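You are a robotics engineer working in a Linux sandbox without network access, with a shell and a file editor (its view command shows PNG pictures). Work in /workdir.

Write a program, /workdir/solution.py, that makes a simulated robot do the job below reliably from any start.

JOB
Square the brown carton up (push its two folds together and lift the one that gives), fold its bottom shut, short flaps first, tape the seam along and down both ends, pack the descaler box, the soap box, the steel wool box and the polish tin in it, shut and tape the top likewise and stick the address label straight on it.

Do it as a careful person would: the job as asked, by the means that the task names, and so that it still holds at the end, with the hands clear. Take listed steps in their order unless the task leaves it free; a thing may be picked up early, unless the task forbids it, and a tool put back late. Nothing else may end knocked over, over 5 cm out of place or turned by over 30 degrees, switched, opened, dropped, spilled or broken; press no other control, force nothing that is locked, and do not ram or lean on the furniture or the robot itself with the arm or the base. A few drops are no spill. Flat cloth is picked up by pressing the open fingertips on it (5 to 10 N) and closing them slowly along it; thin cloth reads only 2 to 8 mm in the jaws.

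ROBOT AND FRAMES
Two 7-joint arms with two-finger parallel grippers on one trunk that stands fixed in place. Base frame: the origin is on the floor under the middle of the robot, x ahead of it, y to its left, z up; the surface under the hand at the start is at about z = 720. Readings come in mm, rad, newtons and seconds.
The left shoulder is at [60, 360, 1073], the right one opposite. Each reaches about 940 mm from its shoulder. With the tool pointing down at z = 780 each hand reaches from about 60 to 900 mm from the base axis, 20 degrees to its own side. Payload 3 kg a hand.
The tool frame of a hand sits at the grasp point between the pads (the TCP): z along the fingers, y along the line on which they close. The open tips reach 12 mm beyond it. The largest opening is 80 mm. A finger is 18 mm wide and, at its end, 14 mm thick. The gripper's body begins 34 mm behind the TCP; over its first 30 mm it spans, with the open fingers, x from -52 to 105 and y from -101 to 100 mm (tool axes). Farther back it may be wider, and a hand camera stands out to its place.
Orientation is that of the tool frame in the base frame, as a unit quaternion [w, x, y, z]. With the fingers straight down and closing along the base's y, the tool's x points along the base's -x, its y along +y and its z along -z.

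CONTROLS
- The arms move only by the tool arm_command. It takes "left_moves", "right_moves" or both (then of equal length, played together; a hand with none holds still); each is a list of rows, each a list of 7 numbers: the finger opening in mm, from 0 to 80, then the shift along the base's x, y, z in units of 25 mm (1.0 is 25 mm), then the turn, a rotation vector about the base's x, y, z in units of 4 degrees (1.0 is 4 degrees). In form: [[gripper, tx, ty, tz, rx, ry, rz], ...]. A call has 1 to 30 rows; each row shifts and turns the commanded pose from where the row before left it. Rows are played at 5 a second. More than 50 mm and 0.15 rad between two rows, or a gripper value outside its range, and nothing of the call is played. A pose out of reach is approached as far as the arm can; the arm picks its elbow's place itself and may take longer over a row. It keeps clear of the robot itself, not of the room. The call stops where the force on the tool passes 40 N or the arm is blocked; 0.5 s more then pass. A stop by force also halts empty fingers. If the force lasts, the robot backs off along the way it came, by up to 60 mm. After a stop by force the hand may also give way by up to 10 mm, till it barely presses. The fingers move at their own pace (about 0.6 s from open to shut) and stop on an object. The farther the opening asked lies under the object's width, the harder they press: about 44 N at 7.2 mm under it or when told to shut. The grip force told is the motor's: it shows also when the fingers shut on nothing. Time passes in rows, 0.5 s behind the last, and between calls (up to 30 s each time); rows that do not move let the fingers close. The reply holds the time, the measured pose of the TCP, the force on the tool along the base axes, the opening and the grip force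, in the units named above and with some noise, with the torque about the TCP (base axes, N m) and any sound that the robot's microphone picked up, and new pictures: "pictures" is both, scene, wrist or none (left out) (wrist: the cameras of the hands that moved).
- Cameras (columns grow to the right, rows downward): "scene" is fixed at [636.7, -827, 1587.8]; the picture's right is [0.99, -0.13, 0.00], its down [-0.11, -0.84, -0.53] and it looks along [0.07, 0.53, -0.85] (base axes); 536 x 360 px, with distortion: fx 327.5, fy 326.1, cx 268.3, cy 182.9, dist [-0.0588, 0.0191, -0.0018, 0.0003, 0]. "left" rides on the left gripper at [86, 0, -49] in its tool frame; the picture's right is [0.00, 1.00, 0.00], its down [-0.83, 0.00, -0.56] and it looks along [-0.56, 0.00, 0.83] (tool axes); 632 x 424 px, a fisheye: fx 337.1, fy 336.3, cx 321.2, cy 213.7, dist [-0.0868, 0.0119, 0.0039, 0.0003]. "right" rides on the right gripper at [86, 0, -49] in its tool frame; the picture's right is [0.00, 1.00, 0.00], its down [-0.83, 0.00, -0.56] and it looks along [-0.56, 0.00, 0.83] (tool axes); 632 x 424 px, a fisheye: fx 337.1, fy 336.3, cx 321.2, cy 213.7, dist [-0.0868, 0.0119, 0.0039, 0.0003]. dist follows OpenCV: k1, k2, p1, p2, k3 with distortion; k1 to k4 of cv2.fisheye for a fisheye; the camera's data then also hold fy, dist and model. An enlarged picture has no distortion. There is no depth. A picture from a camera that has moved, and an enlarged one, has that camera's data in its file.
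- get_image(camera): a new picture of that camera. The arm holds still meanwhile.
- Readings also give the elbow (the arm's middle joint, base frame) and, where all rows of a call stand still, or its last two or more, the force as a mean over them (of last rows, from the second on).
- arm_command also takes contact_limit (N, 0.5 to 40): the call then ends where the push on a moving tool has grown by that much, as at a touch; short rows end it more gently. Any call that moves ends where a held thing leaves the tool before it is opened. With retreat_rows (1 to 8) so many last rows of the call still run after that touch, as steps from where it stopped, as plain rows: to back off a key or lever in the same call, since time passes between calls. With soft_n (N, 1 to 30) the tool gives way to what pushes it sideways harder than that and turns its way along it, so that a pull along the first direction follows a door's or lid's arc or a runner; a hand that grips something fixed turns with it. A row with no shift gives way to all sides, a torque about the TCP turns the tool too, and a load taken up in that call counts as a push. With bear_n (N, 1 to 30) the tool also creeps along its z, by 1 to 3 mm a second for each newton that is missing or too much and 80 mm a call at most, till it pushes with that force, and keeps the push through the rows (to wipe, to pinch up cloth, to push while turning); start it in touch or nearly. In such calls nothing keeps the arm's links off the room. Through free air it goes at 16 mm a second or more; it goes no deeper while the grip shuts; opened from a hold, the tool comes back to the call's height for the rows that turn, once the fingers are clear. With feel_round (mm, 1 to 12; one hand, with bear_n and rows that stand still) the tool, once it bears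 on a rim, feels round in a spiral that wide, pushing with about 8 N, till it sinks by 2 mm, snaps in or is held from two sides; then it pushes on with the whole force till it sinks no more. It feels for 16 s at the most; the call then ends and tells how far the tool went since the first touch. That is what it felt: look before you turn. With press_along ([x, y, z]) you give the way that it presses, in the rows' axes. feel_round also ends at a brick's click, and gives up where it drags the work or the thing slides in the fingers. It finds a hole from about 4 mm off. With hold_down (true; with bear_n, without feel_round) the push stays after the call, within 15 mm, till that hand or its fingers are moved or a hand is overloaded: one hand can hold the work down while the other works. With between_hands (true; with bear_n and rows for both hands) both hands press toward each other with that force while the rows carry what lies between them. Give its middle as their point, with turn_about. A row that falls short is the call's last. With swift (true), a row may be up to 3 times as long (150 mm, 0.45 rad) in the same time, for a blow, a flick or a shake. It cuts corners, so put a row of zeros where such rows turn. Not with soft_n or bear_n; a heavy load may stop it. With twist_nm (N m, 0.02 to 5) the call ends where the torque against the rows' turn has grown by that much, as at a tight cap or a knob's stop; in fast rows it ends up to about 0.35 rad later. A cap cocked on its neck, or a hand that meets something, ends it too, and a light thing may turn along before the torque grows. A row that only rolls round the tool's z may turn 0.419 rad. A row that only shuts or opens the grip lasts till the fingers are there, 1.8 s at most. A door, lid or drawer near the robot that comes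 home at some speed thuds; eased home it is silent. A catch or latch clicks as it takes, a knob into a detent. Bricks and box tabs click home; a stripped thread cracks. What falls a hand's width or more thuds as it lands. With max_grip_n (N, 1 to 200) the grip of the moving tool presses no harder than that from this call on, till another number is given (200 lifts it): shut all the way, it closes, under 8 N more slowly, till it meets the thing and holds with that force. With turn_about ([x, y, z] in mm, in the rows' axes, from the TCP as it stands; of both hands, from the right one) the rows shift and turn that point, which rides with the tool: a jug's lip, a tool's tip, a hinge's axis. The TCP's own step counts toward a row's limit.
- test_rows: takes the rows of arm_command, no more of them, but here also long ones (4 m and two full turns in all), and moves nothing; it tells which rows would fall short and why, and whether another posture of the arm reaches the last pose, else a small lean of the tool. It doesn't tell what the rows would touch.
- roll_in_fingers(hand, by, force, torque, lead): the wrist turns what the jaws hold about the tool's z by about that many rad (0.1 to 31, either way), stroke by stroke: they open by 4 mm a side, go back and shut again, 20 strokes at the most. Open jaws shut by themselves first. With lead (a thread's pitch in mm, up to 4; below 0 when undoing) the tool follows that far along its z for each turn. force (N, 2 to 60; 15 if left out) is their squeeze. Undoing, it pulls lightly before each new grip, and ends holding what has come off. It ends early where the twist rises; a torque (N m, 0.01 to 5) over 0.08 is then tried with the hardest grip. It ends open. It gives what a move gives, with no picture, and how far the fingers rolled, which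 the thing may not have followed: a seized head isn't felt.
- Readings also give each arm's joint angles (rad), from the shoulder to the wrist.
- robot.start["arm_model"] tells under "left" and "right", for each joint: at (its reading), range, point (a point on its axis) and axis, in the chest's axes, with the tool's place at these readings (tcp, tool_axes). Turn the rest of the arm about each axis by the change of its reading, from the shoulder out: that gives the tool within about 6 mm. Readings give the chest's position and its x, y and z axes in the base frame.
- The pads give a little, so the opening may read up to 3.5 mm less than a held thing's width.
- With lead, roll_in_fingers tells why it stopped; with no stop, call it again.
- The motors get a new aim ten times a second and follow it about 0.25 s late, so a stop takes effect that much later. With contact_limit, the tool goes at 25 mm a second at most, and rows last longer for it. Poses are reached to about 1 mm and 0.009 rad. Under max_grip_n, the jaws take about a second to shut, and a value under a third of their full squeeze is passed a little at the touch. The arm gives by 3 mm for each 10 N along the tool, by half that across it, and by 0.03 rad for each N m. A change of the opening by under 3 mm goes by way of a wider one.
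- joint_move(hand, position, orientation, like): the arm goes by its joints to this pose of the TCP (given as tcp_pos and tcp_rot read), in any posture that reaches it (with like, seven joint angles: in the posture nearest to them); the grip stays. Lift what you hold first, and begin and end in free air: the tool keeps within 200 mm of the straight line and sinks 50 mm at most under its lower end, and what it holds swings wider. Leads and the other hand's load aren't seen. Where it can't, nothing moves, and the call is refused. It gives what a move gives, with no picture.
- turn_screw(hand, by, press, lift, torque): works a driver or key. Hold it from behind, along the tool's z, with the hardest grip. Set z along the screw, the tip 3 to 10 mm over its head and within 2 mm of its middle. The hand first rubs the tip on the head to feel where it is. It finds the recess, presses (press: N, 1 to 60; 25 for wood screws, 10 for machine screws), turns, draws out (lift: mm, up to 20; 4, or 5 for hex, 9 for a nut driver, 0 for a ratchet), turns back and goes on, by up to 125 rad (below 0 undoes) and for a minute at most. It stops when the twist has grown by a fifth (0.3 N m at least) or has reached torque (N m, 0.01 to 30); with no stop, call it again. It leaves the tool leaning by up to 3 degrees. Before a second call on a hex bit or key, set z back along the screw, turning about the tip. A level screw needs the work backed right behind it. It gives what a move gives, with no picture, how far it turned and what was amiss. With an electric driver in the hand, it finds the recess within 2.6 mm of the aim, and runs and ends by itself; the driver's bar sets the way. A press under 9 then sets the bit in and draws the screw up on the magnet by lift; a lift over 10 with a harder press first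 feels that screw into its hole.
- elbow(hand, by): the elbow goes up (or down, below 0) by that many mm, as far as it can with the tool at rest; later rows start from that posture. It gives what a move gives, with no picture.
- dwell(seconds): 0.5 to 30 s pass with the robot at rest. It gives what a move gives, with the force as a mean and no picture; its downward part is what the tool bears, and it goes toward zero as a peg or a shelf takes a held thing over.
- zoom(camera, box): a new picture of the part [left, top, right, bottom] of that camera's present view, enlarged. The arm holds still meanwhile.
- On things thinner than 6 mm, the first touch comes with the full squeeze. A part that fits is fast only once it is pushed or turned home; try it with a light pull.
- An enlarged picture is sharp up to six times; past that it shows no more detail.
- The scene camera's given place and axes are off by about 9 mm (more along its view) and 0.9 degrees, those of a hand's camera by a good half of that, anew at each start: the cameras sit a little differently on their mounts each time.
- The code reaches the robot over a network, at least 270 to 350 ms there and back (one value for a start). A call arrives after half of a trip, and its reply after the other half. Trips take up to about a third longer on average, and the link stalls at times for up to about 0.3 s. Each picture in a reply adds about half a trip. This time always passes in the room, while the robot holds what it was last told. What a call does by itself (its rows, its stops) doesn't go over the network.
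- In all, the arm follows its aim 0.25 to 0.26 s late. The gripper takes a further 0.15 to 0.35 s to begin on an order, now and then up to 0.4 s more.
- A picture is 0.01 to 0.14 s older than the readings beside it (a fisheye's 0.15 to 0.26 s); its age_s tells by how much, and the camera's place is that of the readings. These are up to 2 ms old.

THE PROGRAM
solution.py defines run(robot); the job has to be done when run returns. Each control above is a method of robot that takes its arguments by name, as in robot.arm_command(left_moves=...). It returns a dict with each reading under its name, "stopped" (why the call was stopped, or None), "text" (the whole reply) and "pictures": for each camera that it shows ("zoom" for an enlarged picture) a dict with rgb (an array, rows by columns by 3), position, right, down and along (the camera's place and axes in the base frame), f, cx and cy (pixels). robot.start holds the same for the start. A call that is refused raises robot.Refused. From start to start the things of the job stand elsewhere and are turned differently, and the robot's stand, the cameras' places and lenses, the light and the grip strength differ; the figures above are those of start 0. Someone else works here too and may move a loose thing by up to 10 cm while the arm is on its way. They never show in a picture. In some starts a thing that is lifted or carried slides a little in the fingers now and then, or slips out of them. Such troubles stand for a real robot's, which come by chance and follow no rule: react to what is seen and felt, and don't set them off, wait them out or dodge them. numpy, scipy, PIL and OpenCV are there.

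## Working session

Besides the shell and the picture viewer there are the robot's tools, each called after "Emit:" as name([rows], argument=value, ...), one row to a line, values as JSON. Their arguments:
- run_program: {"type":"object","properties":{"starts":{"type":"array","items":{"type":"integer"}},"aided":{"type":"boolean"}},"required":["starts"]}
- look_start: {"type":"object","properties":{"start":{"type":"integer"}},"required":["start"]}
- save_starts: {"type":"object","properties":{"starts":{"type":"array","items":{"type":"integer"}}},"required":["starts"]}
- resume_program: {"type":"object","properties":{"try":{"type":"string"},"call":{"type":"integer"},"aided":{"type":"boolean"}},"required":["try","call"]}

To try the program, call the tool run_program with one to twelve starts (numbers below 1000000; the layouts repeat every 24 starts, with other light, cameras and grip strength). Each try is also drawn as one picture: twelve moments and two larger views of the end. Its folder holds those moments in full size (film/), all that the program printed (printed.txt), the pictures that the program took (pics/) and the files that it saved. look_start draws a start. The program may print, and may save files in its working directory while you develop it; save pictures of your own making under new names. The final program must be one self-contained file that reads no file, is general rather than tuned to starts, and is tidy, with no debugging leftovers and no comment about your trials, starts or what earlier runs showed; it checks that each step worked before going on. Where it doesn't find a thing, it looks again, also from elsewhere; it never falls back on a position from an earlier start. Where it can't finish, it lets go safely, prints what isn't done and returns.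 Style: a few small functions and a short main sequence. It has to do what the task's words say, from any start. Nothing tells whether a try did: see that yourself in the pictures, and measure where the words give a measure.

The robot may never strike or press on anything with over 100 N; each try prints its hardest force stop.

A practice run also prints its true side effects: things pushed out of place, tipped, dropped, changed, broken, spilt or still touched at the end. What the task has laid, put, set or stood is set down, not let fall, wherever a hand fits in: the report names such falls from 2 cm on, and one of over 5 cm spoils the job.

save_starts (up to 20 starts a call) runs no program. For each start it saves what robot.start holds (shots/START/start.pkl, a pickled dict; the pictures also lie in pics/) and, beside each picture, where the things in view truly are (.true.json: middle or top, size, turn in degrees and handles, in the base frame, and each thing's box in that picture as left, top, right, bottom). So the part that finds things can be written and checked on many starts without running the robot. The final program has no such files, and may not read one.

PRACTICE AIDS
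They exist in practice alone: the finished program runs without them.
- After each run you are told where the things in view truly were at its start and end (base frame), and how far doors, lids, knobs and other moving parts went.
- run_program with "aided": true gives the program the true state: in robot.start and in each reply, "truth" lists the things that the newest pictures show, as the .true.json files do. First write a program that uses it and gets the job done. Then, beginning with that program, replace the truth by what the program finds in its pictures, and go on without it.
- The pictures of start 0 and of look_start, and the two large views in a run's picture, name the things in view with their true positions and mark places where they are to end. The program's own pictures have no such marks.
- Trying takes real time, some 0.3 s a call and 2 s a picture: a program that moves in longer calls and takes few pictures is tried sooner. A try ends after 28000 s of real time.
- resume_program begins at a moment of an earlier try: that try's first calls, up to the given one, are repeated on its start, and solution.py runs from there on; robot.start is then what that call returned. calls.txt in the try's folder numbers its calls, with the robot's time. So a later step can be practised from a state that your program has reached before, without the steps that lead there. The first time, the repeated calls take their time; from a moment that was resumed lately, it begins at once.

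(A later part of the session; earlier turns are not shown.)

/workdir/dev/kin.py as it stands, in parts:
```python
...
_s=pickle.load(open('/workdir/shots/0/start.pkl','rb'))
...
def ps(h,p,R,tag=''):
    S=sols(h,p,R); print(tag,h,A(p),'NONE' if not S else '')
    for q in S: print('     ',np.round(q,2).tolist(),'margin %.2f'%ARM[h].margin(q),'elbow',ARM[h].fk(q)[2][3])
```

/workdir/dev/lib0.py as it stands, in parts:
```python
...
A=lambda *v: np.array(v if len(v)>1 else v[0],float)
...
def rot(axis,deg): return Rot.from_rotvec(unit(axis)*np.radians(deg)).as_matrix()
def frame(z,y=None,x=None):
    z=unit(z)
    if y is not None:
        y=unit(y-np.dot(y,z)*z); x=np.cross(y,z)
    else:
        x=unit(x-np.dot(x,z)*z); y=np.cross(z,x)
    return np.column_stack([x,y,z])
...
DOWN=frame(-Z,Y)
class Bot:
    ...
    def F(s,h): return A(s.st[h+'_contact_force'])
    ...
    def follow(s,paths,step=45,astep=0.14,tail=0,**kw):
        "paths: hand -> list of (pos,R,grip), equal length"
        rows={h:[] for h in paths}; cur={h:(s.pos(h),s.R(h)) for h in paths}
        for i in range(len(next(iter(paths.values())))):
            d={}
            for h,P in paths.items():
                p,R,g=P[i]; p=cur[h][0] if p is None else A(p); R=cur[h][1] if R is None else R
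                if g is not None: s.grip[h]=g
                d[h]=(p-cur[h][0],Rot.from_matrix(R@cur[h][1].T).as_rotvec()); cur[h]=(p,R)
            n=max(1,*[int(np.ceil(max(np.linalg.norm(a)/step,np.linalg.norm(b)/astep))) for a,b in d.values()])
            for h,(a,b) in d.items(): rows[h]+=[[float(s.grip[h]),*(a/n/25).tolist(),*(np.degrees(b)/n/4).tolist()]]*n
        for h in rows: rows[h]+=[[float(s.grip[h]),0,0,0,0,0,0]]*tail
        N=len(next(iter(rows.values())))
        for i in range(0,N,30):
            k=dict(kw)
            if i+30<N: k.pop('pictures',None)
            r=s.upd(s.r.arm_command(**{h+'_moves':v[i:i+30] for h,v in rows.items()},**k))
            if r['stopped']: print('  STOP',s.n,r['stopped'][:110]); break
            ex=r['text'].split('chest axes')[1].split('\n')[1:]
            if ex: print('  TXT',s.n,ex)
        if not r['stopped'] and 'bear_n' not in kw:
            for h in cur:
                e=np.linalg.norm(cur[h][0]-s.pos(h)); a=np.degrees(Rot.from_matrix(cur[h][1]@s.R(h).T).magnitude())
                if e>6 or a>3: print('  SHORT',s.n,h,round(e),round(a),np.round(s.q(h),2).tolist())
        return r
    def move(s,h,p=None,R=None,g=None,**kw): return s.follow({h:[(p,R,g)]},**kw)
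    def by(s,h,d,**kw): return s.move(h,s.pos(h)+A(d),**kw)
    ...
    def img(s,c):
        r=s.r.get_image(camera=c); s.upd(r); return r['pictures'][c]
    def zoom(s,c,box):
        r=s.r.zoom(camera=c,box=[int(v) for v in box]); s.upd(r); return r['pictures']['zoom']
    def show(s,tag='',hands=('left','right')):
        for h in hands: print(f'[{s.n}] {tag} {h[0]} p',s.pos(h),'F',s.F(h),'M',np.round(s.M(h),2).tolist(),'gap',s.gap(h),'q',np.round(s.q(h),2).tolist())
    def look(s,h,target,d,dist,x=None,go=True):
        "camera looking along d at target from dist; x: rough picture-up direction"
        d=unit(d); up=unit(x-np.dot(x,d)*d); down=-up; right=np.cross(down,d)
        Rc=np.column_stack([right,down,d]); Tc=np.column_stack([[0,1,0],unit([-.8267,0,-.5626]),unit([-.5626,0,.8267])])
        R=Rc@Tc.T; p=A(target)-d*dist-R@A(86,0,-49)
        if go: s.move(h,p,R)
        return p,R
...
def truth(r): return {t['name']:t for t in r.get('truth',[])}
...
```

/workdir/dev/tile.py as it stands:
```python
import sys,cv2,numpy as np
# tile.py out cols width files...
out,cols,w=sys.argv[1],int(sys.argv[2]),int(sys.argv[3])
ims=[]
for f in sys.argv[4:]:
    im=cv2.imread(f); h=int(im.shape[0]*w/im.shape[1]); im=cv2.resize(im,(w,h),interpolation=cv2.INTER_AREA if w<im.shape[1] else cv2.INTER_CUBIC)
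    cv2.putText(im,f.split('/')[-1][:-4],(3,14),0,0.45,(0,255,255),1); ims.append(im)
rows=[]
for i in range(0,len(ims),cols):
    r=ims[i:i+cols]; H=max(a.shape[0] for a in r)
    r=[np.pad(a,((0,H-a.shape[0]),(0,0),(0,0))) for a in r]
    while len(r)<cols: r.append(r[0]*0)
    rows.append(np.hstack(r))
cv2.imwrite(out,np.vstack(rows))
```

View /workdir/view/a.png

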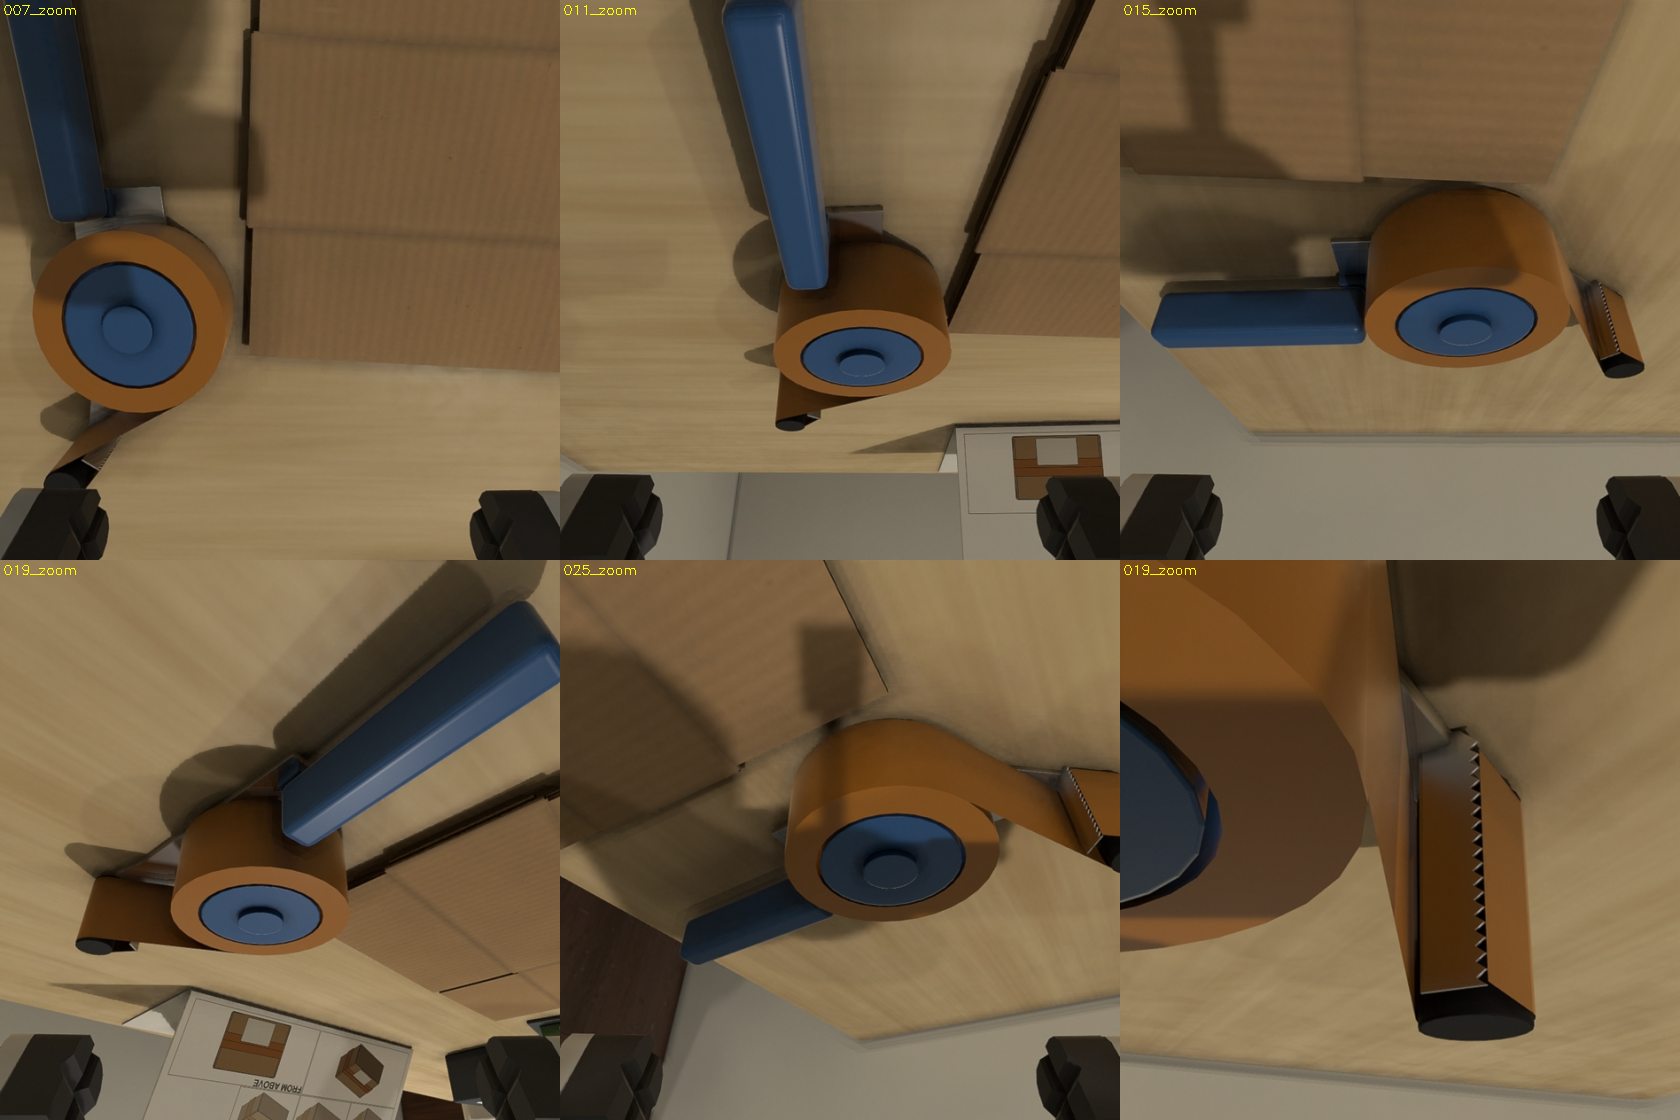

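```bash
cd /workdir; python3 - <<'E'
import re
s=open('dev/lib0.py').read()
s=s.replace("""            ex=r['text'].split('chest axes')[1].split('\\n')[1:]
""","""            ex=[t for t in r['text'].split('\\n') if t and not any(t.startswith(k) for k in ('clock','left_','right_','chest')) and 'so far' not in t and 'picture' not in t.lower()]
""")
open('dev/lib0.py','w').write(s)
E
cat > dev/e1.py <<'E'
def run(robot):
    b=Bot(robot); h='right'; l='left'
    b.move(h,(620,-600,1100),rot(Y,15)@DOWN,pictures='wrist')
    T=truth(b.last); g=[t for n,t in T.items() if 'gun' in n or 'tape' in n]; print(g); g=g[0]
    Rg=rot(Z,g['yaw']); c=A(g['centre']); 
    grip=A(-52,-17,0)
    p=c+Rg@grip; p[2]=749; R=Rg@DOWN
    b.move(h,p+A(0,0,80),R,50); b.move(h,p,R); b.move(h,g=0,tail=6); b.show('grip',[h]); print(b.st['right_finger_force'])
    b.by(h,(0,0,200),tail=4,pictures='wrist'); b.show('up',[h]); print([t for n,t in truth(b.last).items() if 'gun' in n or 'tape' in n])
    def pose(P,psi):
        Rw=rot(Y,psi)@rot(X,90); return A(P)+Rw@(grip-A(141.5,-50.5,0)),Rw@DOWN
    b.move(h,*pose((800,-600,850),45),tail=4); b.show('rolled',[h])
    b.look(l,(720,-600,800),A(.25,-1,-.15),480,x=Z); b.img(l); b.img(h)
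    print([t for n,t in truth(b.last).items() if 'gun' in n or 'tape' in n])
    print(b.last['text'])
E
cat dev/lib0.py dev/e1.py > solution.py
```

```text
(no output)
```

Emit:
run_program(starts=[21], aided=true)

```text
start 21: the program ran to its end; ended at 19 s after 9 calls; force stops 0; side effects: parcel gun is still touched; picture: runs/018_start21/film.png
truly, at the start (base frame, mm): brown carton middle [710.0, -250.0, 722.0], turned -90.0 degrees; descaler box middle [735.0, 70.0, 751.0], turned 0.0 degrees; brown carton inside top [665.0, -250.0, 808.0], turned -90.0 degrees; soap box middle [625.0, 70.0, 742.0], turned 0.0 degrees; steel wool box middle [735.0, -22.0, 747.0], turned 0.0 degrees; polish tin middle [625.0, -22.0, 741.0], turned -90.0 degrees; address label middle [884.0, 25.0, 795.0], turned -90.0 degrees; brown carton back bottom flap middle [616.0, -420.0, 732.0], turned to 0.0 degrees (shut 90.0, open 0.0); brown carton back wall middle [710.0, -420.0, 732.0], turned to 178.0 degrees (shut 90.0, open 0.0); grey board middle [680.0, 25.0, 723.0], turned -90.0 degrees; brown carton front bottom flap middle [616.0, -250.0, 722.0], turned to 0.0 degrees (shut 90.0, open 0.0); brown carton left bottom flap middle [620.0, -215.0, 729.0], turned to 0.0 degrees (shut 90.0, open 0.0); brown carton left wall middle [710.0, -215.0, 729.0], turned to 2.0 degrees (shut 90.0, open 0.0); brown carton back top flap middle [804.0, -420.0, 732.0], turned to 0.0 degrees (shut 90.0, open 0.0); orange t-shirt middle [678.0, 315.0, 751.0]; brown carton front top flap middle [804.0, -250.0, 722.0], turned to 0.0 degrees (shut 90.0, open 0.0)
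truly, at the end (base frame, mm): descaler box middle [735.0, 69.0, 751.0], turned 0.0 degrees; brown carton inside top [665.0, -250.0, 808.0], turned -90.0 degrees; soap box middle [626.0, 67.0, 742.0], turned 0.0 degrees; steel wool box middle [735.0, -23.0, 747.0], turned 0.0 degrees; polish tin middle [626.0, -23.0, 741.0], turned -90.0 degrees; address label middle [884.0, 25.0, 795.0], turned -90.0 degrees; blue tape gun middle [738.0, -634.0, 968.0], turned -2.0 degrees; brown carton left bottom flap middle [620.0, -215.0, 729.0], turned to 0.0 degrees (shut 90.0, open 0.0); brown carton front bottom flap middle [616.0, -250.0, 722.0], turned to 0.0 degrees (shut 90.0, open 0.0); brown carton left wall middle [710.0, -215.0, 729.0], turned to 2.0 degrees (shut 90.0, open 0.0); brown carton left top flap middle [800.0, -215.0, 729.0], turned to 0.0 degrees (shut 90.0, open 0.0); grey board middle [680.0, 24.0, 723.0], turned -90.0 degrees; brown carton front top flap middle [804.0, -250.0, 722.0], turned to 0.0 degrees (shut 90.0, open 0.0); brown carton back bottom flap middle [616.0, -420.0, 732.0], turned to 0.0 degrees (shut 90.0, open 0.0); brown carton back wall middle [710.0, -420.0, 732.0], turned to 178.0 degrees (shut 90.0, open 0.0); brown carton back top flap middle [804.0, -420.0, 732.0], turned to 0.0 degrees (shut 90.0, open 0.0)
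truly, parts that move: brown carton back bottom flap turns from 90 (shut) to 0 (open) degrees: 0 at the start, 0 to 0 on the way, 0 at the end; brown carton back wall turns from 90 (shut) to 0 (open) degrees: 178 at the start, 178 to 178 on the way, 178 at the end; brown carton front bottom flap turns from 90 (shut) to 0 (open) degrees: 0 at the start, 0 to 0 on the way, 0 at the end; brown carton left bottom flap turns from 90 (shut) to 0 (open) degrees: 0 at the start, 0 to 0 on the way, 0 at the end; brown carton left wall turns from 90 (shut) to 0 (open) degrees: 2 at the start, 2 to 2 on the way, 2 at the end; brown carton back top flap turns from 90 (shut) to 0 (open) degrees: 0 at the start, 0 to 0 on the way, 0 at the end; brown carton front top flap turns from 90 (shut) to 0 (open) degrees: 0 at the start, 0 to 0 on the way, 0 at the end; brown carton right wall turns from 90 (shut) to 0 (open) degrees: 2 at the start, 2 to 2 on the way, 2 at the end
  TXT 1 ["right joints allow a turn about the tool's z of: [2.618, -3.316]"]
[{'name': 'blue tape gun', 'centre': [740.0, -665.0, 749.0], 'size': [307.0, 125.0, 58.0], 'yaw': 10.0, 'tilt': 0, 'foot_top_z': [720.0, 778.0], 'handles': [[651.0, -698.0, 749.0]]}]
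  TXT 2 ["right joints allow a turn about the tool's z of: [3.142, -3.316]"]
  TXT 3 ["right joints allow a turn about the tool's z of: [3.142, -3.316]"]
  TXT 4 ["right joints allow a turn about the tool's z of: [3.142, -3.316]"]
[4] grip r p [ 691.4 -690.4  752.5] F [-2.3  0.3  3.5] M [0.24, 0.32, 0.07] gap 22.0 q [-0.42, 0.96, -0.08, 1.46, 0.1, 0.73, -0.71]
44.7
  TXT 5 ["right joints allow a turn about the tool's z of: [2.967, -3.142]"]
[5] up r p [ 689.9 -691.9  950.3] F [-0.7 -0.9 -4.6] M [-0.13, 0.33, 0.0] gap 22.0 q [-0.4, 0.62, -0.1, 1.48, 0.07, 1.03, -0.7]
[{'name': 'blue tape gun', 'centre': [738.0, -666.0, 947.0], 'size': [307.0, 125.0, 58.0], 'yaw': 10.0, 'tilt': 0, 'foot_top_z': [917.0, 976.0], 'handles': [[649.0, -699.0, 947.0]]}]
  TXT 6 ['right hand out of reach, approached as far as the arm can: row 7 (row 7: the arm is stretched; short by 6.0 mm and 0.105 rad)', "right joints allow a turn about the tool's z of: [2.269, -3.491]"]
  SHORT 6 right 58 56 [-0.62, 1.18, 0.13, 0.46, 0.39, 2.04, -0.28]
[6] rolled r p [ 686.2 -648.4  978.6] F [ 0.9 -0.7 -4.1] M [-0.09, 0.32, -0.01] gap 22.0 q [-0.62, 1.18, 0.13, 0.46, 0.39, 2.04, -0.28]
  STOP 7 stopped in row 17 (left hand): the arm was blocked (hand on something outside); the commanded pose is now the 
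[{'name': 'blue tape gun', 'centre': [738.0, -634.0, 968.0], 'size': [307.0, 125.0, 58.0], 'yaw': -2.0, 'tilt': 43, 'foot_top_z': [858.0, 1078.0], 'handles': [[646.0, -644.0, 990.0]]}]
taken
```

```bash
cd /workdir; sed -i "s/and 'so far' not in t/and 'so far' not in t and 'allow a turn' not in t/" dev/lib0.py
cat > /tmp/a.py <<'E'
import sys; sys.path.insert(0,'/workdir/dev')
from kin import *
grip=A(-52,-17,0)
def pose(P,psi):
    Rw=rot(Y,psi)@rot(X,90); return A(P)+Rw@(grip-A(141.5,-50.5,0)),Rw@DOWN
print(_s['arm_model']['right'])
for P,psi in [((800,-420,850),45),((800,-420,745),45),((600,-420,745),45),((772,-320,850),90),((772,-320,918),60),((508,-320,918),45),((508,-320,850),30),((508,-320,850),55)]:
    ps('right',*pose(P,psi),tag=str((P,psi)))
E
python3 /tmp/a.py
```

```text
Traceback (most recent call last):
  File "/tmp/a.py", line 6, in <module>
    print(_s['arm_model']['right'])
          ^^
NameError: name '_s' is not defined. Did you mean: 'ps'?
```

```bash
cd /workdir; sed -i "s/^print(_s.*/a=ARM['right']; print(a.lo,a.hi)/" /tmp/a.py; python3 /tmp/a.py
```

```text
[-2.9 -1.7 -2.9  0.1 -2.9 -0.6 -3.6] [2.9 1.7 2.9 3.  2.9 3.1 2.1]
((800, -420, 850), 45) right [ 686.9 -420.  1010.5] 
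      [-0.28, 0.75, -0.22, 1.52, 1.38, 2.0, 0.02] margin 0.98 elbow [ 318.7 -453.8 1248.9]
      [1.91, -1.18, -1.99, 1.6, 0.49, 1.39, 0.38] margin 0.55 elbow [ 231.6 -622.7 1163.5]
      [-0.9, 0.84, 0.62, 1.55, 0.95, 1.65, 0.15] margin 0.89 elbow [ 271.6 -549.1 1234.6]
((800, -420, 745), 45) right [ 686.9 -420.   905.5] 
      [-0.5, 0.94, 0.08, 1.44, 1.2, 1.83, -0.06] margin 0.79 elbow [ 330.4 -498.8 1192.5]
((600, -420, 745), 45) right [ 486.9 -420.   905.5] 
      [-0.57, 0.55, -0.03, 2.14, 1.03, 1.83, -0.41] margin 0.90 elbow [ 258.1 -489.3 1298.2]
      [1.49, -1.04, -2.08, 2.22, 0.43, 1.3, 0.06] margin 0.69 elbow [ 107.3 -658.  1198. ]
      [-1.28, 0.7, 0.71, 2.18, 0.76, 1.52, -0.22] margin 0.85 elbow [ 182.7 -586.3 1274. ]
((772, -320, 850), 90) right [ 805.5 -320.  1043.5] 
      [-0.25, 0.97, 0.02, 1.06, 1.45, 1.78, 1.09] margin 0.75 elbow [ 358.2 -436.  1182.4]
      [2.35, -1.29, -2.02, 1.12, 0.51, 1.37, 1.31] margin 0.44 elbow [ 332.6 -531.5 1127.3]
((772, -320, 918), 60) right [ 704.3 -320.  1102.3] 
      [0.1, 0.59, -0.49, 1.63, 1.6, 1.98, 0.42] margin 1.14 elbow [ 299.2 -375.7 1294.9]
      [-0.55, 0.56, 0.34, 1.64, 1.28, 1.69, 0.45] margin 1.17 elbow [ 273.8 -459.2 1299.1]
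      [1.93, -1.15, -1.78, 1.71, 0.5, 1.18, 0.78] margin 0.58 elbow [ 239.9 -607.8 1186.4]
      [-1.15, 0.98, 1.22, 1.69, 0.7, 1.26, 0.67] margin 0.75 elbow [ 244.3 -582.6 1225.2]
((508, -320, 918), 45) right [ 394.9 -320.  1078.5] 
      [0.39, -0.3, -0.9, 2.66, 1.05, 1.7, -0.1] margin 0.38 elbow [  44.7 -436.2 1390.2]
      [-1.09, -0.21, 0.55, 2.63, 1.18, 1.98, -0.21] margin 0.40 elbow [ 100.1 -344.1 1396.8]
      [-2.27, 0.94, 1.78, 2.73, 0.66, 1.22, 0.26] margin 0.31 elbow [ -36.7 -599.4 1273.1]
((508, -320, 850), 30) right [ 357.2 -320.   975.8] 
      [1.24, -0.18, -1.81, 2.73, 0.97, 1.63, -0.64] margin 0.31 elbow [ 110.4 -459.1 1380.1]
      [0.41, 0.09, -0.97, 2.71, 1.07, 1.82, -0.75] margin 0.33 elbow [ 154.8 -392.4 1383.9]
((508, -320, 850), 55) right [ 424.5 -320.  1027.7] 
      [0.65, 0.06, -1.13, 2.56, 1.18, 1.86, -0.12] margin 0.48 elbow [ 147.  -387.7 1386.6]
      [-0.31, 0.02, -0.17, 2.56, 1.16, 1.82, -0.11] margin 0.47 elbow [ 140.1 -400.3 1387.1]
```

```bash
cd /workdir; cat > dev/e1.py <<'E'
def run(robot):
    b=Bot(robot); h='right'; l='left'
    b.move(h,(620,-600,1100),rot(Y,15)@DOWN,pictures='wrist')
    g=truth(b.last)['blue tape gun']
    Rg=rot(Z,g['yaw']); c=A(g['centre']); 
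    grip=A(-52,-17,0)
    p=c+Rg@grip; p[2]=749; R=Rg@DOWN
    b.move(h,p+A(0,0,80),R,50); b.move(h,p,R); b.move(h,g=0,tail=6); b.show('grip',[h])
    b.by(h,(0,0,200))
    def pose(P,psi):
        Rw=rot(Y,psi)@rot(X,90); return A(P)+Rw@(grip-A(141.5,-50.5,0)),Rw@DOWN
    b.move(h,(620,-500,1000))
    b.move(h,*pose((810,-420,800),45),tail=4); b.show('rolled',[h])
    Rl=frame(A(0,-.5,-.866),x=Y)
    b.move(l,(690,-150,900),Rl,80); b.move(l,(690,-190,752),Rl); b.move(l,bear_n=12,hold_down=True,tail=8); b.show('hold',[l])
    def snap(): b.zoom(l,(170,170,470,400))
    snap(); b.img('scene'); print(truth(b.last).get('blue tape gun'))
    b.move(h,*pose((810,-420,730),45),contact_limit=6); b.show('touch',[h]); snap()
    for i in range(6):
        b.by(h,(-25,0,0),tail=3); b.show('pull',[h])
        if i%2==0: snap()
    b.img('scene'); print([t for n,t in truth(b.last).items() if 'tape' in n])
    print(b.last['text'])
E
cat dev/lib0.py dev/e1.py > solution.py
```

```text
(no output)
```

Emit:
run_program(starts=[21], aided=true)

```text
start 21: the program ran to its end; ended at 43 s after 24 calls; force stops 0; side effects: parcel left is still touched; parcel left bottom is still touched; parcel gun is still touched; picture: runs/019_start21/film.png
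truly, at the start (base frame, mm): brown carton middle [710.0, -250.0, 722.0], turned -90.0 degrees; descaler box middle [735.0, 70.0, 751.0], turned 0.0 degrees; brown carton inside top [665.0, -250.0, 808.0], turned -90.0 degrees; soap box middle [625.0, 70.0, 742.0], turned 0.0 degrees; steel wool box middle [735.0, -22.0, 747.0], turned 0.0 degrees; polish tin middle [625.0, -22.0, 741.0], turned -90.0 degrees; address label middle [884.0, 25.0, 795.0], turned -90.0 degrees; brown carton back bottom flap middle [616.0, -420.0, 732.0], turned to 0.0 degrees (shut 90.0, open 0.0); brown carton back wall middle [710.0, -420.0, 732.0], turned to 178.0 degrees (shut 90.0, open 0.0); grey board middle [680.0, 25.0, 723.0], turned -90.0 degrees; brown carton front bottom flap middle [616.0, -250.0, 722.0], turned to 0.0 degrees (shut 90.0, open 0.0); brown carton left bottom flap middle [620.0, -215.0, 729.0], turned to 0.0 degrees (shut 90.0, open 0.0); brown carton left wall middle [710.0, -215.0, 729.0], turned to 2.0 degrees (shut 90.0, open 0.0); brown carton back top flap middle [804.0, -420.0, 732.0], turned to 0.0 degrees (shut 90.0, open 0.0); orange t-shirt middle [678.0, 315.0, 751.0]; brown carton front top flap middle [804.0, -250.0, 722.0], turned to 0.0 degrees (shut 90.0, open 0.0)
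truly, at the end (base frame, mm): brown carton middle [712.0, -254.0, 722.0], turned -90.0 degrees; descaler box middle [735.0, 70.0, 751.0], turned 0.0 degrees; brown carton inside top [667.0, -254.0, 808.0], turned -90.0 degrees; soap box middle [625.0, 70.0, 742.0], turned 0.0 degrees; steel wool box middle [735.0, -22.0, 747.0], turned 0.0 degrees; polish tin middle [625.0, -22.0, 741.0], turned -90.0 degrees; address label middle [884.0, 25.0, 795.0], turned -90.0 degrees; brown carton left wall middle [712.0, -219.0, 728.0], turned to 2.0 degrees (shut 90.0, open 0.0); brown carton left bottom flap middle [622.0, -219.0, 728.0], turned to 0.2 degrees (shut 90.0, open 0.0); blue tape gun middle [597.0, -416.0, 881.0], turned 0.0 degrees; brown carton front bottom flap middle [618.0, -254.0, 722.0], turned to 0.1 degrees (shut 90.0, open 0.0); brown carton left top flap middle [802.0, -219.0, 729.0], turned to 0.0 degrees (shut 90.0, open 0.0); brown carton front top flap middle [806.0, -254.0, 722.0], turned to 0.0 degrees (shut 90.0, open 0.0); brown carton back bottom flap middle [618.0, -424.0, 731.0], turned to 0.0 degrees (shut 90.0, open 0.0); brown carton back wall middle [712.0, -424.0, 732.0], turned to 178.0 degrees (shut 90.0, open 0.0); grey board middle [680.0, 25.0, 723.0], turned -90.0 degrees
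truly, parts that move: brown carton back bottom flap turns from 90 (shut) to 0 (open) degrees: 0 at the start, 0 to 0 on the way, 0 at the end; brown carton back wall turns from 90 (shut) to 0 (open) degrees: 178 at the start, 178 to 178 on the way, 178 at the end; brown carton front bottom flap turns from 90 (shut) to 0 (open) degrees: 0 at the start, 0 to 0.1 on the way, 0.1 at the end; brown carton left bottom flap turns from 90 (shut) to 0 (open) degrees: 0 at the start, 0 to 0.3 on the way, 0.2 at the end; brown carton left wall turns from 90 (shut) to 0 (open) degrees: 2 at the start, 2 to 2 on the way, 2 at the end; brown carton back top flap turns from 90 (shut) to 0 (open) degrees: 0 at the start, 0 to 0.4 on the way, 0.4 at the end; brown carton front top flap turns from 90 (shut) to 0 (open) degrees: 0 at the start, 0 to 0 on the way, 0 at the end; brown carton left top flap turns from 90 (shut) to 0 (open) degrees: 0 at the start, 0 to 0 on the way, 0 at the end
[4] grip r p [ 691.2 -691.   752. ] F [-1.4  0.5  0.2] M [-0.08, -0.54, 0.17] gap 21.7 q [-0.42, 0.96, -0.08, 1.45, 0.1, 0.74, -0.71]
[7] rolled r p [ 699.2 -419.7  959. ] F [-0.2  0.1 -5. ] M [-0.05, 0.25, -0.02] gap 21.7 q [-0.56, 0.87, 0.18, 1.44, 1.18, 1.81, 0.04]
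[10] hold l p [ 690.8 -199.   744.4] F [-0.7  3.5 10.3] M [0.07, 0.2, -0.08] gap 80.1 q [0.46, 1.48, 0.5, 0.7, -0.05, 0.72, -1.08]
{'name': 'blue tape gun', 'centre': [748.0, -417.0, 934.0], 'size': [307.0, 125.0, 58.0], 'yaw': 0.0, 'tilt': 90, 'foot_top_z': [781.0, 1087.0], 'handles': [[670.0, -417.0, 989.0]]}
  STOP 13 stopped in row 2 (right hand): the force on the tool changed by as much as was asked; the commanded pose now l
[13] touch r p [ 696.3 -420.1  904.1] F [ 0.6  0.4 -2.9] M [0.03, 0.25, 0.04] gap 21.7 q [-0.55, 0.98, 0.17, 1.4, 1.14, 1.79, -0.04]
[15] pull r p [ 670.8 -418.7  905.1] F [-0.1  0.  -3.6] M [-0.01, 0.2, -0.03] gap 21.7 q [-0.57, 0.9, 0.16, 1.52, 1.13, 1.78, -0.09]
[17] pull r p [ 648.  -419.2  905.3] F [ 0.9 -0.1 -0.1] M [-0.09, -0.22, -0.01] gap 21.7 q [-0.58, 0.85, 0.16, 1.61, 1.12, 1.78, -0.13]
[18] pull r p [ 622.6 -419.8  905.4] F [-0.9  0.3 -1.3] M [-0.06, -0.14, -0.02] gap 21.7 q [-0.6, 0.8, 0.14, 1.71, 1.1, 1.78, -0.18]
[20] pull r p [ 597.7 -418.7  904.8] F [-0.4 -0.4  3.3] M [-0.03, -0.48, -0.01] gap 21.7 q [-0.61, 0.75, 0.14, 1.8, 1.09, 1.78, -0.22]
[21] pull r p [ 570.9 -418.7  904.9] F [-0.1 -0.4  3. ] M [-0.05, -0.44, -0.04] gap 21.7 q [-0.63, 0.7, 0.12, 1.89, 1.07, 1.78, -0.27]
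[23] pull r p [ 547.6 -419.3  905.2] F [-1.1 -0.6  2.3] M [-0.02, -0.38, -0.02] gap 21.7 q [-0.64, 0.65, 0.11, 1.97, 1.05, 1.78, -0.3]
[{'name': 'blue tape gun', 'centre': [597.0, -416.0, 881.0], 'size': [307.0, 125.0, 58.0], 'yaw': 0.0, 'tilt': 90, 'foot_top_z': [728.0, 1033.0], 'handles': [[519.0, -417.0, 934.0]]}]
taken
```

```bash
cd /workdir; ls runs/019_start21/pics | grep png | tr '\n' ' '; python3 dev/tile.py view/a.png 3 520 runs/019_start21/pics/0{11,14,16,19,22}_zoom.png runs/019_start21/pics/024_scene.png 2>&1 | tail -1
```

```text
000_left.png 000_right.png 000_scene.png 001_right.png 015_zoom.png 016_scene.png 018_zoom.png 021_zoom.png 024_zoom.png 028_zoom.png 030_scene.png AttributeError: 'NoneType' object has no attribute 'shape'
```

View /workdir/runs/019_start21/film.png

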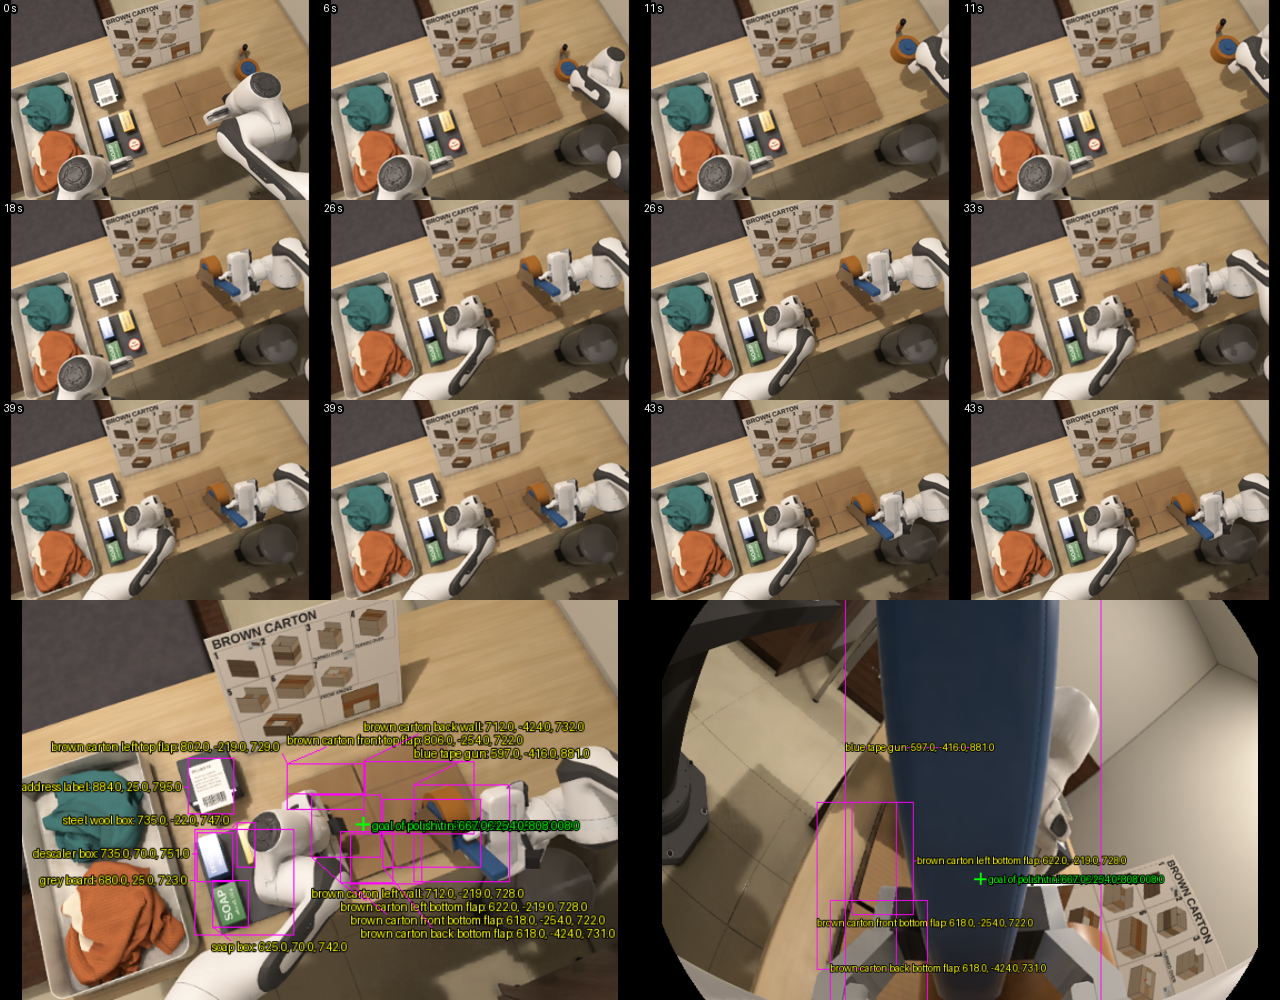

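```bash
cd /workdir; python3 dev/tile.py view/a.png 3 520 runs/019_start21/pics/*_zoom.png runs/019_start21/pics/030_scene.png
```

```text
(no output)
```

View /workdir/view/a.png

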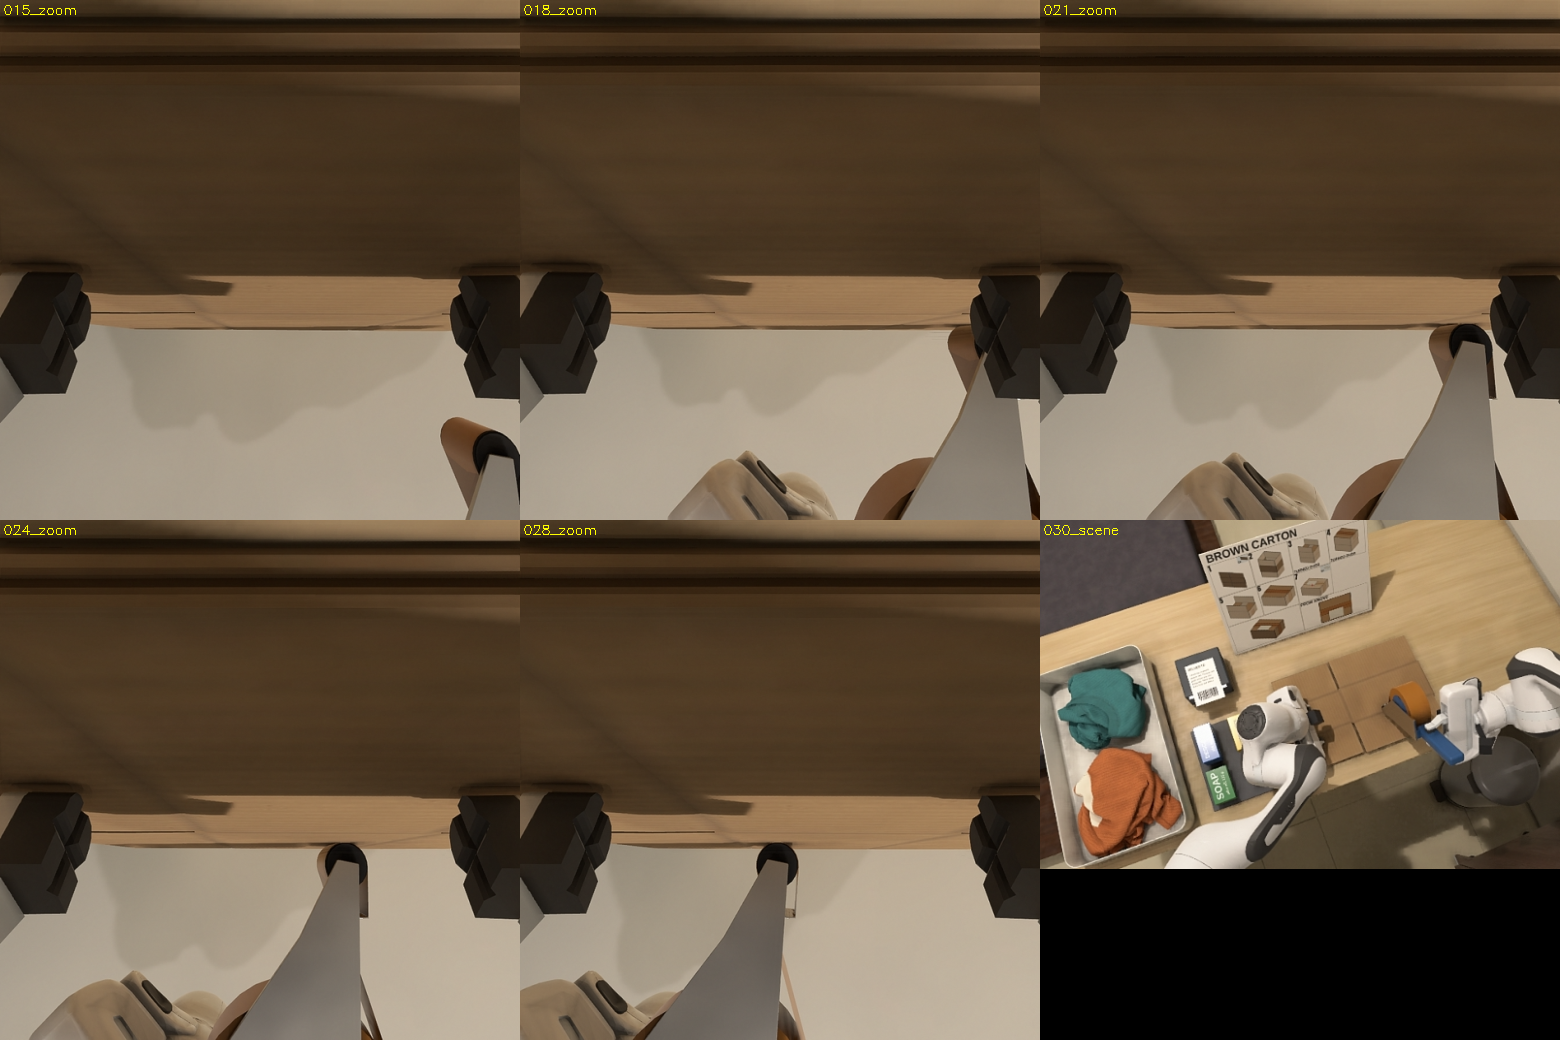

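```bash
cd /workdir; cat runs/019_start21/calls.txt | head -14; cat > dev/e1.py <<'E'
def run(robot):
    b=Bot(robot); h='right'; l='left'; b.grip[h]=0
    grip=A(-52,-17,0)
    def pose(P,psi):
        Rw=rot(Y,psi)@rot(X,90); return A(P)+Rw@(grip-A(141.5,-50.5,0)),Rw@DOWN
    def snap(): b.zoom(l,(170,200,470,400))
    for psi in (45,70,95,115):
        b.move(h,*pose((760,-420,760),psi)); b.show('psi %d'%psi,[h])
        b.move(h,*pose((760,-420,730),psi),contact_limit=4); b.show('touch',[h])
        b.move(h,bear_n=15,press_along=[0,0,-1],tail=10); b.show('bear',[h]); snap()
        for i in range(2):
            b.by(h,(-30,0,0),step=10,bear_n=15,press_along=[0,0,-1],tail=3); b.show('pull',[h])
        b.by(h,(0,0,25),tail=3); b.show('lift',[h]); snap()
        if b.F(h)[0]>2.5: break
    b.img('scene'); print([t for n,t in truth(b.last).items() if 'tape' in n])
E
cat dev/lib0.py dev/e1.py > solution.py
```

```text
1 1.9 s arm_command
2 4.5 s arm_command
3 5.7 s arm_command
4 8.5 s arm_command
5 11.2 s arm_command
6 13.0 s arm_command
7 18.0 s arm_command
8 21.2 s arm_command
9 23.0 s arm_command
10 25.6 s arm_command
11 25.9 s zoom
12 26.4 s get_image
13 30.4 s arm_command
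14 30.7 s zoom
```

Emit:
resume_program(try="runs/019_start21", call=10, aided=true)

```text
start 21: the program ran to its end; ended at 75 s after 33 calls; force stops 0; side effects: parcel left is still touched; parcel left bottom is still touched; parcel gun is still touched; picture: runs/020_start21/film.png
truly, at the start (base frame, mm): brown carton middle [710.0, -250.0, 722.0], turned -90.0 degrees; descaler box middle [735.0, 70.0, 751.0], turned 0.0 degrees; brown carton inside top [665.0, -250.0, 808.0], turned -90.0 degrees; soap box middle [625.0, 70.0, 742.0], turned 0.0 degrees; steel wool box middle [735.0, -22.0, 747.0], turned 0.0 degrees; polish tin middle [625.0, -22.0, 741.0], turned -90.0 degrees; address label middle [884.0, 25.0, 795.0], turned -90.0 degrees; brown carton back bottom flap middle [616.0, -420.0, 732.0], turned to 0.0 degrees (shut 90.0, open 0.0); brown carton back wall middle [710.0, -420.0, 732.0], turned to 178.0 degrees (shut 90.0, open 0.0); grey board middle [680.0, 25.0, 723.0], turned -90.0 degrees; brown carton front bottom flap middle [616.0, -250.0, 722.0], turned to 0.0 degrees (shut 90.0, open 0.0); brown carton left bottom flap middle [620.0, -215.0, 729.0], turned to 0.0 degrees (shut 90.0, open 0.0); brown carton left wall middle [710.0, -215.0, 729.0], turned to 2.0 degrees (shut 90.0, open 0.0); brown carton back top flap middle [804.0, -420.0, 732.0], turned to 0.0 degrees (shut 90.0, open 0.0); orange t-shirt middle [678.0, 315.0, 751.0]; brown carton front top flap middle [804.0, -250.0, 722.0], turned to 0.0 degrees (shut 90.0, open 0.0)
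truly, at the end (base frame, mm): brown carton middle [714.0, -256.0, 722.0], turned -90.0 degrees; descaler box middle [735.0, 70.0, 751.0], turned 0.0 degrees; brown carton inside top [669.0, -255.0, 808.0], turned -90.0 degrees; soap box middle [625.0, 70.0, 742.0], turned 0.0 degrees; steel wool box middle [735.0, -22.0, 747.0], turned 0.0 degrees; polish tin middle [625.0, -22.0, 741.0], turned -90.0 degrees; address label middle [884.0, 25.0, 795.0], turned -90.0 degrees; brown carton left wall middle [714.0, -220.0, 728.0], turned to 2.0 degrees (shut 90.0, open 0.0); brown carton left bottom flap middle [624.0, -220.0, 728.0], turned to 0.2 degrees (shut 90.0, open 0.0); blue tape gun middle [757.0, -417.0, 899.0], turned 178.0 degrees; brown carton front bottom flap middle [620.0, -255.0, 722.0], turned to 0.0 degrees (shut 90.0, open 0.0); brown carton left top flap middle [804.0, -221.0, 729.0], turned to 0.0 degrees (shut 90.0, open 0.0); brown carton front top flap middle [807.0, -256.0, 722.0], turned to 0.1 degrees (shut 90.0, open 0.0); brown carton back wall middle [713.0, -425.0, 732.0], turned to 178.0 degrees (shut 90.0, open 0.0); grey board middle [680.0, 25.0, 723.0], turned -90.0 degrees; brown carton back top flap middle [807.0, -426.0, 731.0], turned to 0.4 degrees (shut 90.0, open 0.0)
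truly, parts that move: brown carton back bottom flap turns from 90 (shut) to 0 (open) degrees: 0 at the start, 0 to 0 on the way, 0 at the end; brown carton back wall turns from 90 (shut) to 0 (open) degrees: 178 at the start, 178 to 178 on the way, 178 at the end; brown carton front bottom flap turns from 90 (shut) to 0 (open) degrees: 0 at the start, 0 to 0.1 on the way, 0 at the end; brown carton left bottom flap turns from 90 (shut) to 0 (open) degrees: 0 at the start, 0 to 0.3 on the way, 0.2 at the end; brown carton left wall turns from 90 (shut) to 0 (open) degrees: 2 at the start, 2 to 2 on the way, 2 at the end; brown carton back top flap turns from 90 (shut) to 0 (open) degrees: 0 at the start, 0 to 0.4 on the way, 0.4 at the end; brown carton front top flap turns from 90 (shut) to 0 (open) degrees: 0 at the start, 0 to 0.1 on the way, 0.1 at the end; brown carton left top flap turns from 90 (shut) to 0 (open) degrees: 0 at the start, 0 to 0 on the way, 0 at the end
each, approached as far as the arm can: row 1 (row 1: the arm is stretched; short by 0.0 mm and 0.0 rad)']
[19] bear r p [ 803.8 -420.9  942.8] F [ 0.6  0.1 -4. ] M [-0.01, 0.07, -0.02] gap 21.7 q [-0.45, 1.48, 0.28, 0.44, 1.16, 1.87, 1.29]
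  TXT 21 ['right hand out of reach, approached as far as the arm can: row 1 (row 1: the arm is stretched; short by 9.0 mm and 0.0 rad)']
[21] pull r p [ 803.9 -420.8  941.5] F [-0.6  0.2 -4.2] M [-0.01, 0.04, 0.01] gap 21.7 q [-0.45, 1.48, 0.28, 0.44, 1.16, 1.87, 1.29]
  TXT 22 ['right hand out of reach, approached as far as the arm can: row 1 (row 1: the arm is stretched; short by 9.0 mm and 0.0 rad)']
[22] pull r p [ 803.9 -420.8  941.5] F [ 0.9 -0.2 -4.2] M [-0.04, 0.08, 0.02] gap 21.7 q [-0.45, 1.48, 0.28, 0.44, 1.16, 1.87, 1.29]
[23] lift r p [ 803.  -420.5  966.7] F [ 0.2 -0.7 -4.6] M [-0.01, 0.11, 0.02] gap 21.7 q [-0.46, 1.33, 0.23, 0.65, 1.21, 1.86, 1.23]
  TXT 25 ['right hand out of reach, approached as far as the arm can: row 1 (row 1: the arm is stretched; short by 23.0 mm and 0.105 rad)']
  SHORT 25 right 77 20 [-0.44, 1.47, 0.27, 0.4, 1.19, 1.88, 1.36]
[25] psi 115 r p [ 807.2 -420.1  963.1] F [ 0.4  1.2 -3.4] M [0.01, 0.04, -0.01] gap 21.7 q [-0.44, 1.47, 0.27, 0.4, 1.19, 1.88, 1.36]
  TXT 26 ['right hand out of reach, approached as far as the arm can: row 1 (row 1: the arm is stretched; short by 31.0 mm and 0.105 rad)']
  SHORT 26 right 96 20 [-0.45, 1.48, 0.31, 0.4, 1.15, 1.87, 1.36]
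[26] touch r p [ 807.3 -420.5  962. ] F [ 0.6 -0.3 -5. ] M [-0.02, 0.06, 0.0] gap 21.7 q [-0.45, 1.48, 0.31, 0.4, 1.15, 1.87, 1.36]
  TXT 27 ['right hand out of reach, approached as far as the arm can: row 3 (row 3: the arm is stretched; short by 0.0 mm and 0.0 rad)']
[27] bear r p [ 805.9 -419.9  944.1] F [-0.1  0.2 -3.3] M [-0.08, 0.03, 0.01] gap 21.7 q [-0.47, 1.49, 0.36, 0.44, 1.09, 1.85, 1.34]
[29] pull r p [ 776.2 -420.1  933.7] F [ 0.8  0.3 12.2] M [0.02, 0.63, 0.01] gap 21.7 q [-0.55, 1.22, 0.32, 0.94, 1.1, 1.78, 1.13]
[30] pull r p [ 745.7 -418.9  933.8] F [0.4 0.5 9.8] M [0.02, 0.61, 0.03] gap 21.7 q [-0.59, 1.08, 0.3, 1.18, 1.09, 1.75, 1.03]
  SHORT 31 right 6 0 [-0.6, 1.04, 0.31, 1.2, 1.1, 1.76, 1.04]
[31] lift r p [ 745.1 -420.   952.8] F [-0.7 -0.1 -3.1] M [0.03, 0.05, -0.02] gap 21.7 q [-0.6, 1.04, 0.31, 1.2, 1.1, 1.76, 1.04]
[{'name': 'blue tape gun', 'centre': [757.0, -417.0, 899.0], 'size': [307.0, 125.0, 58.0], 'yaw': 178.0, 'tilt': 90, 'foot_top_z': [740.0, 1058.0], 'handles': [[749.0, -417.0, 994.0]]}]
```

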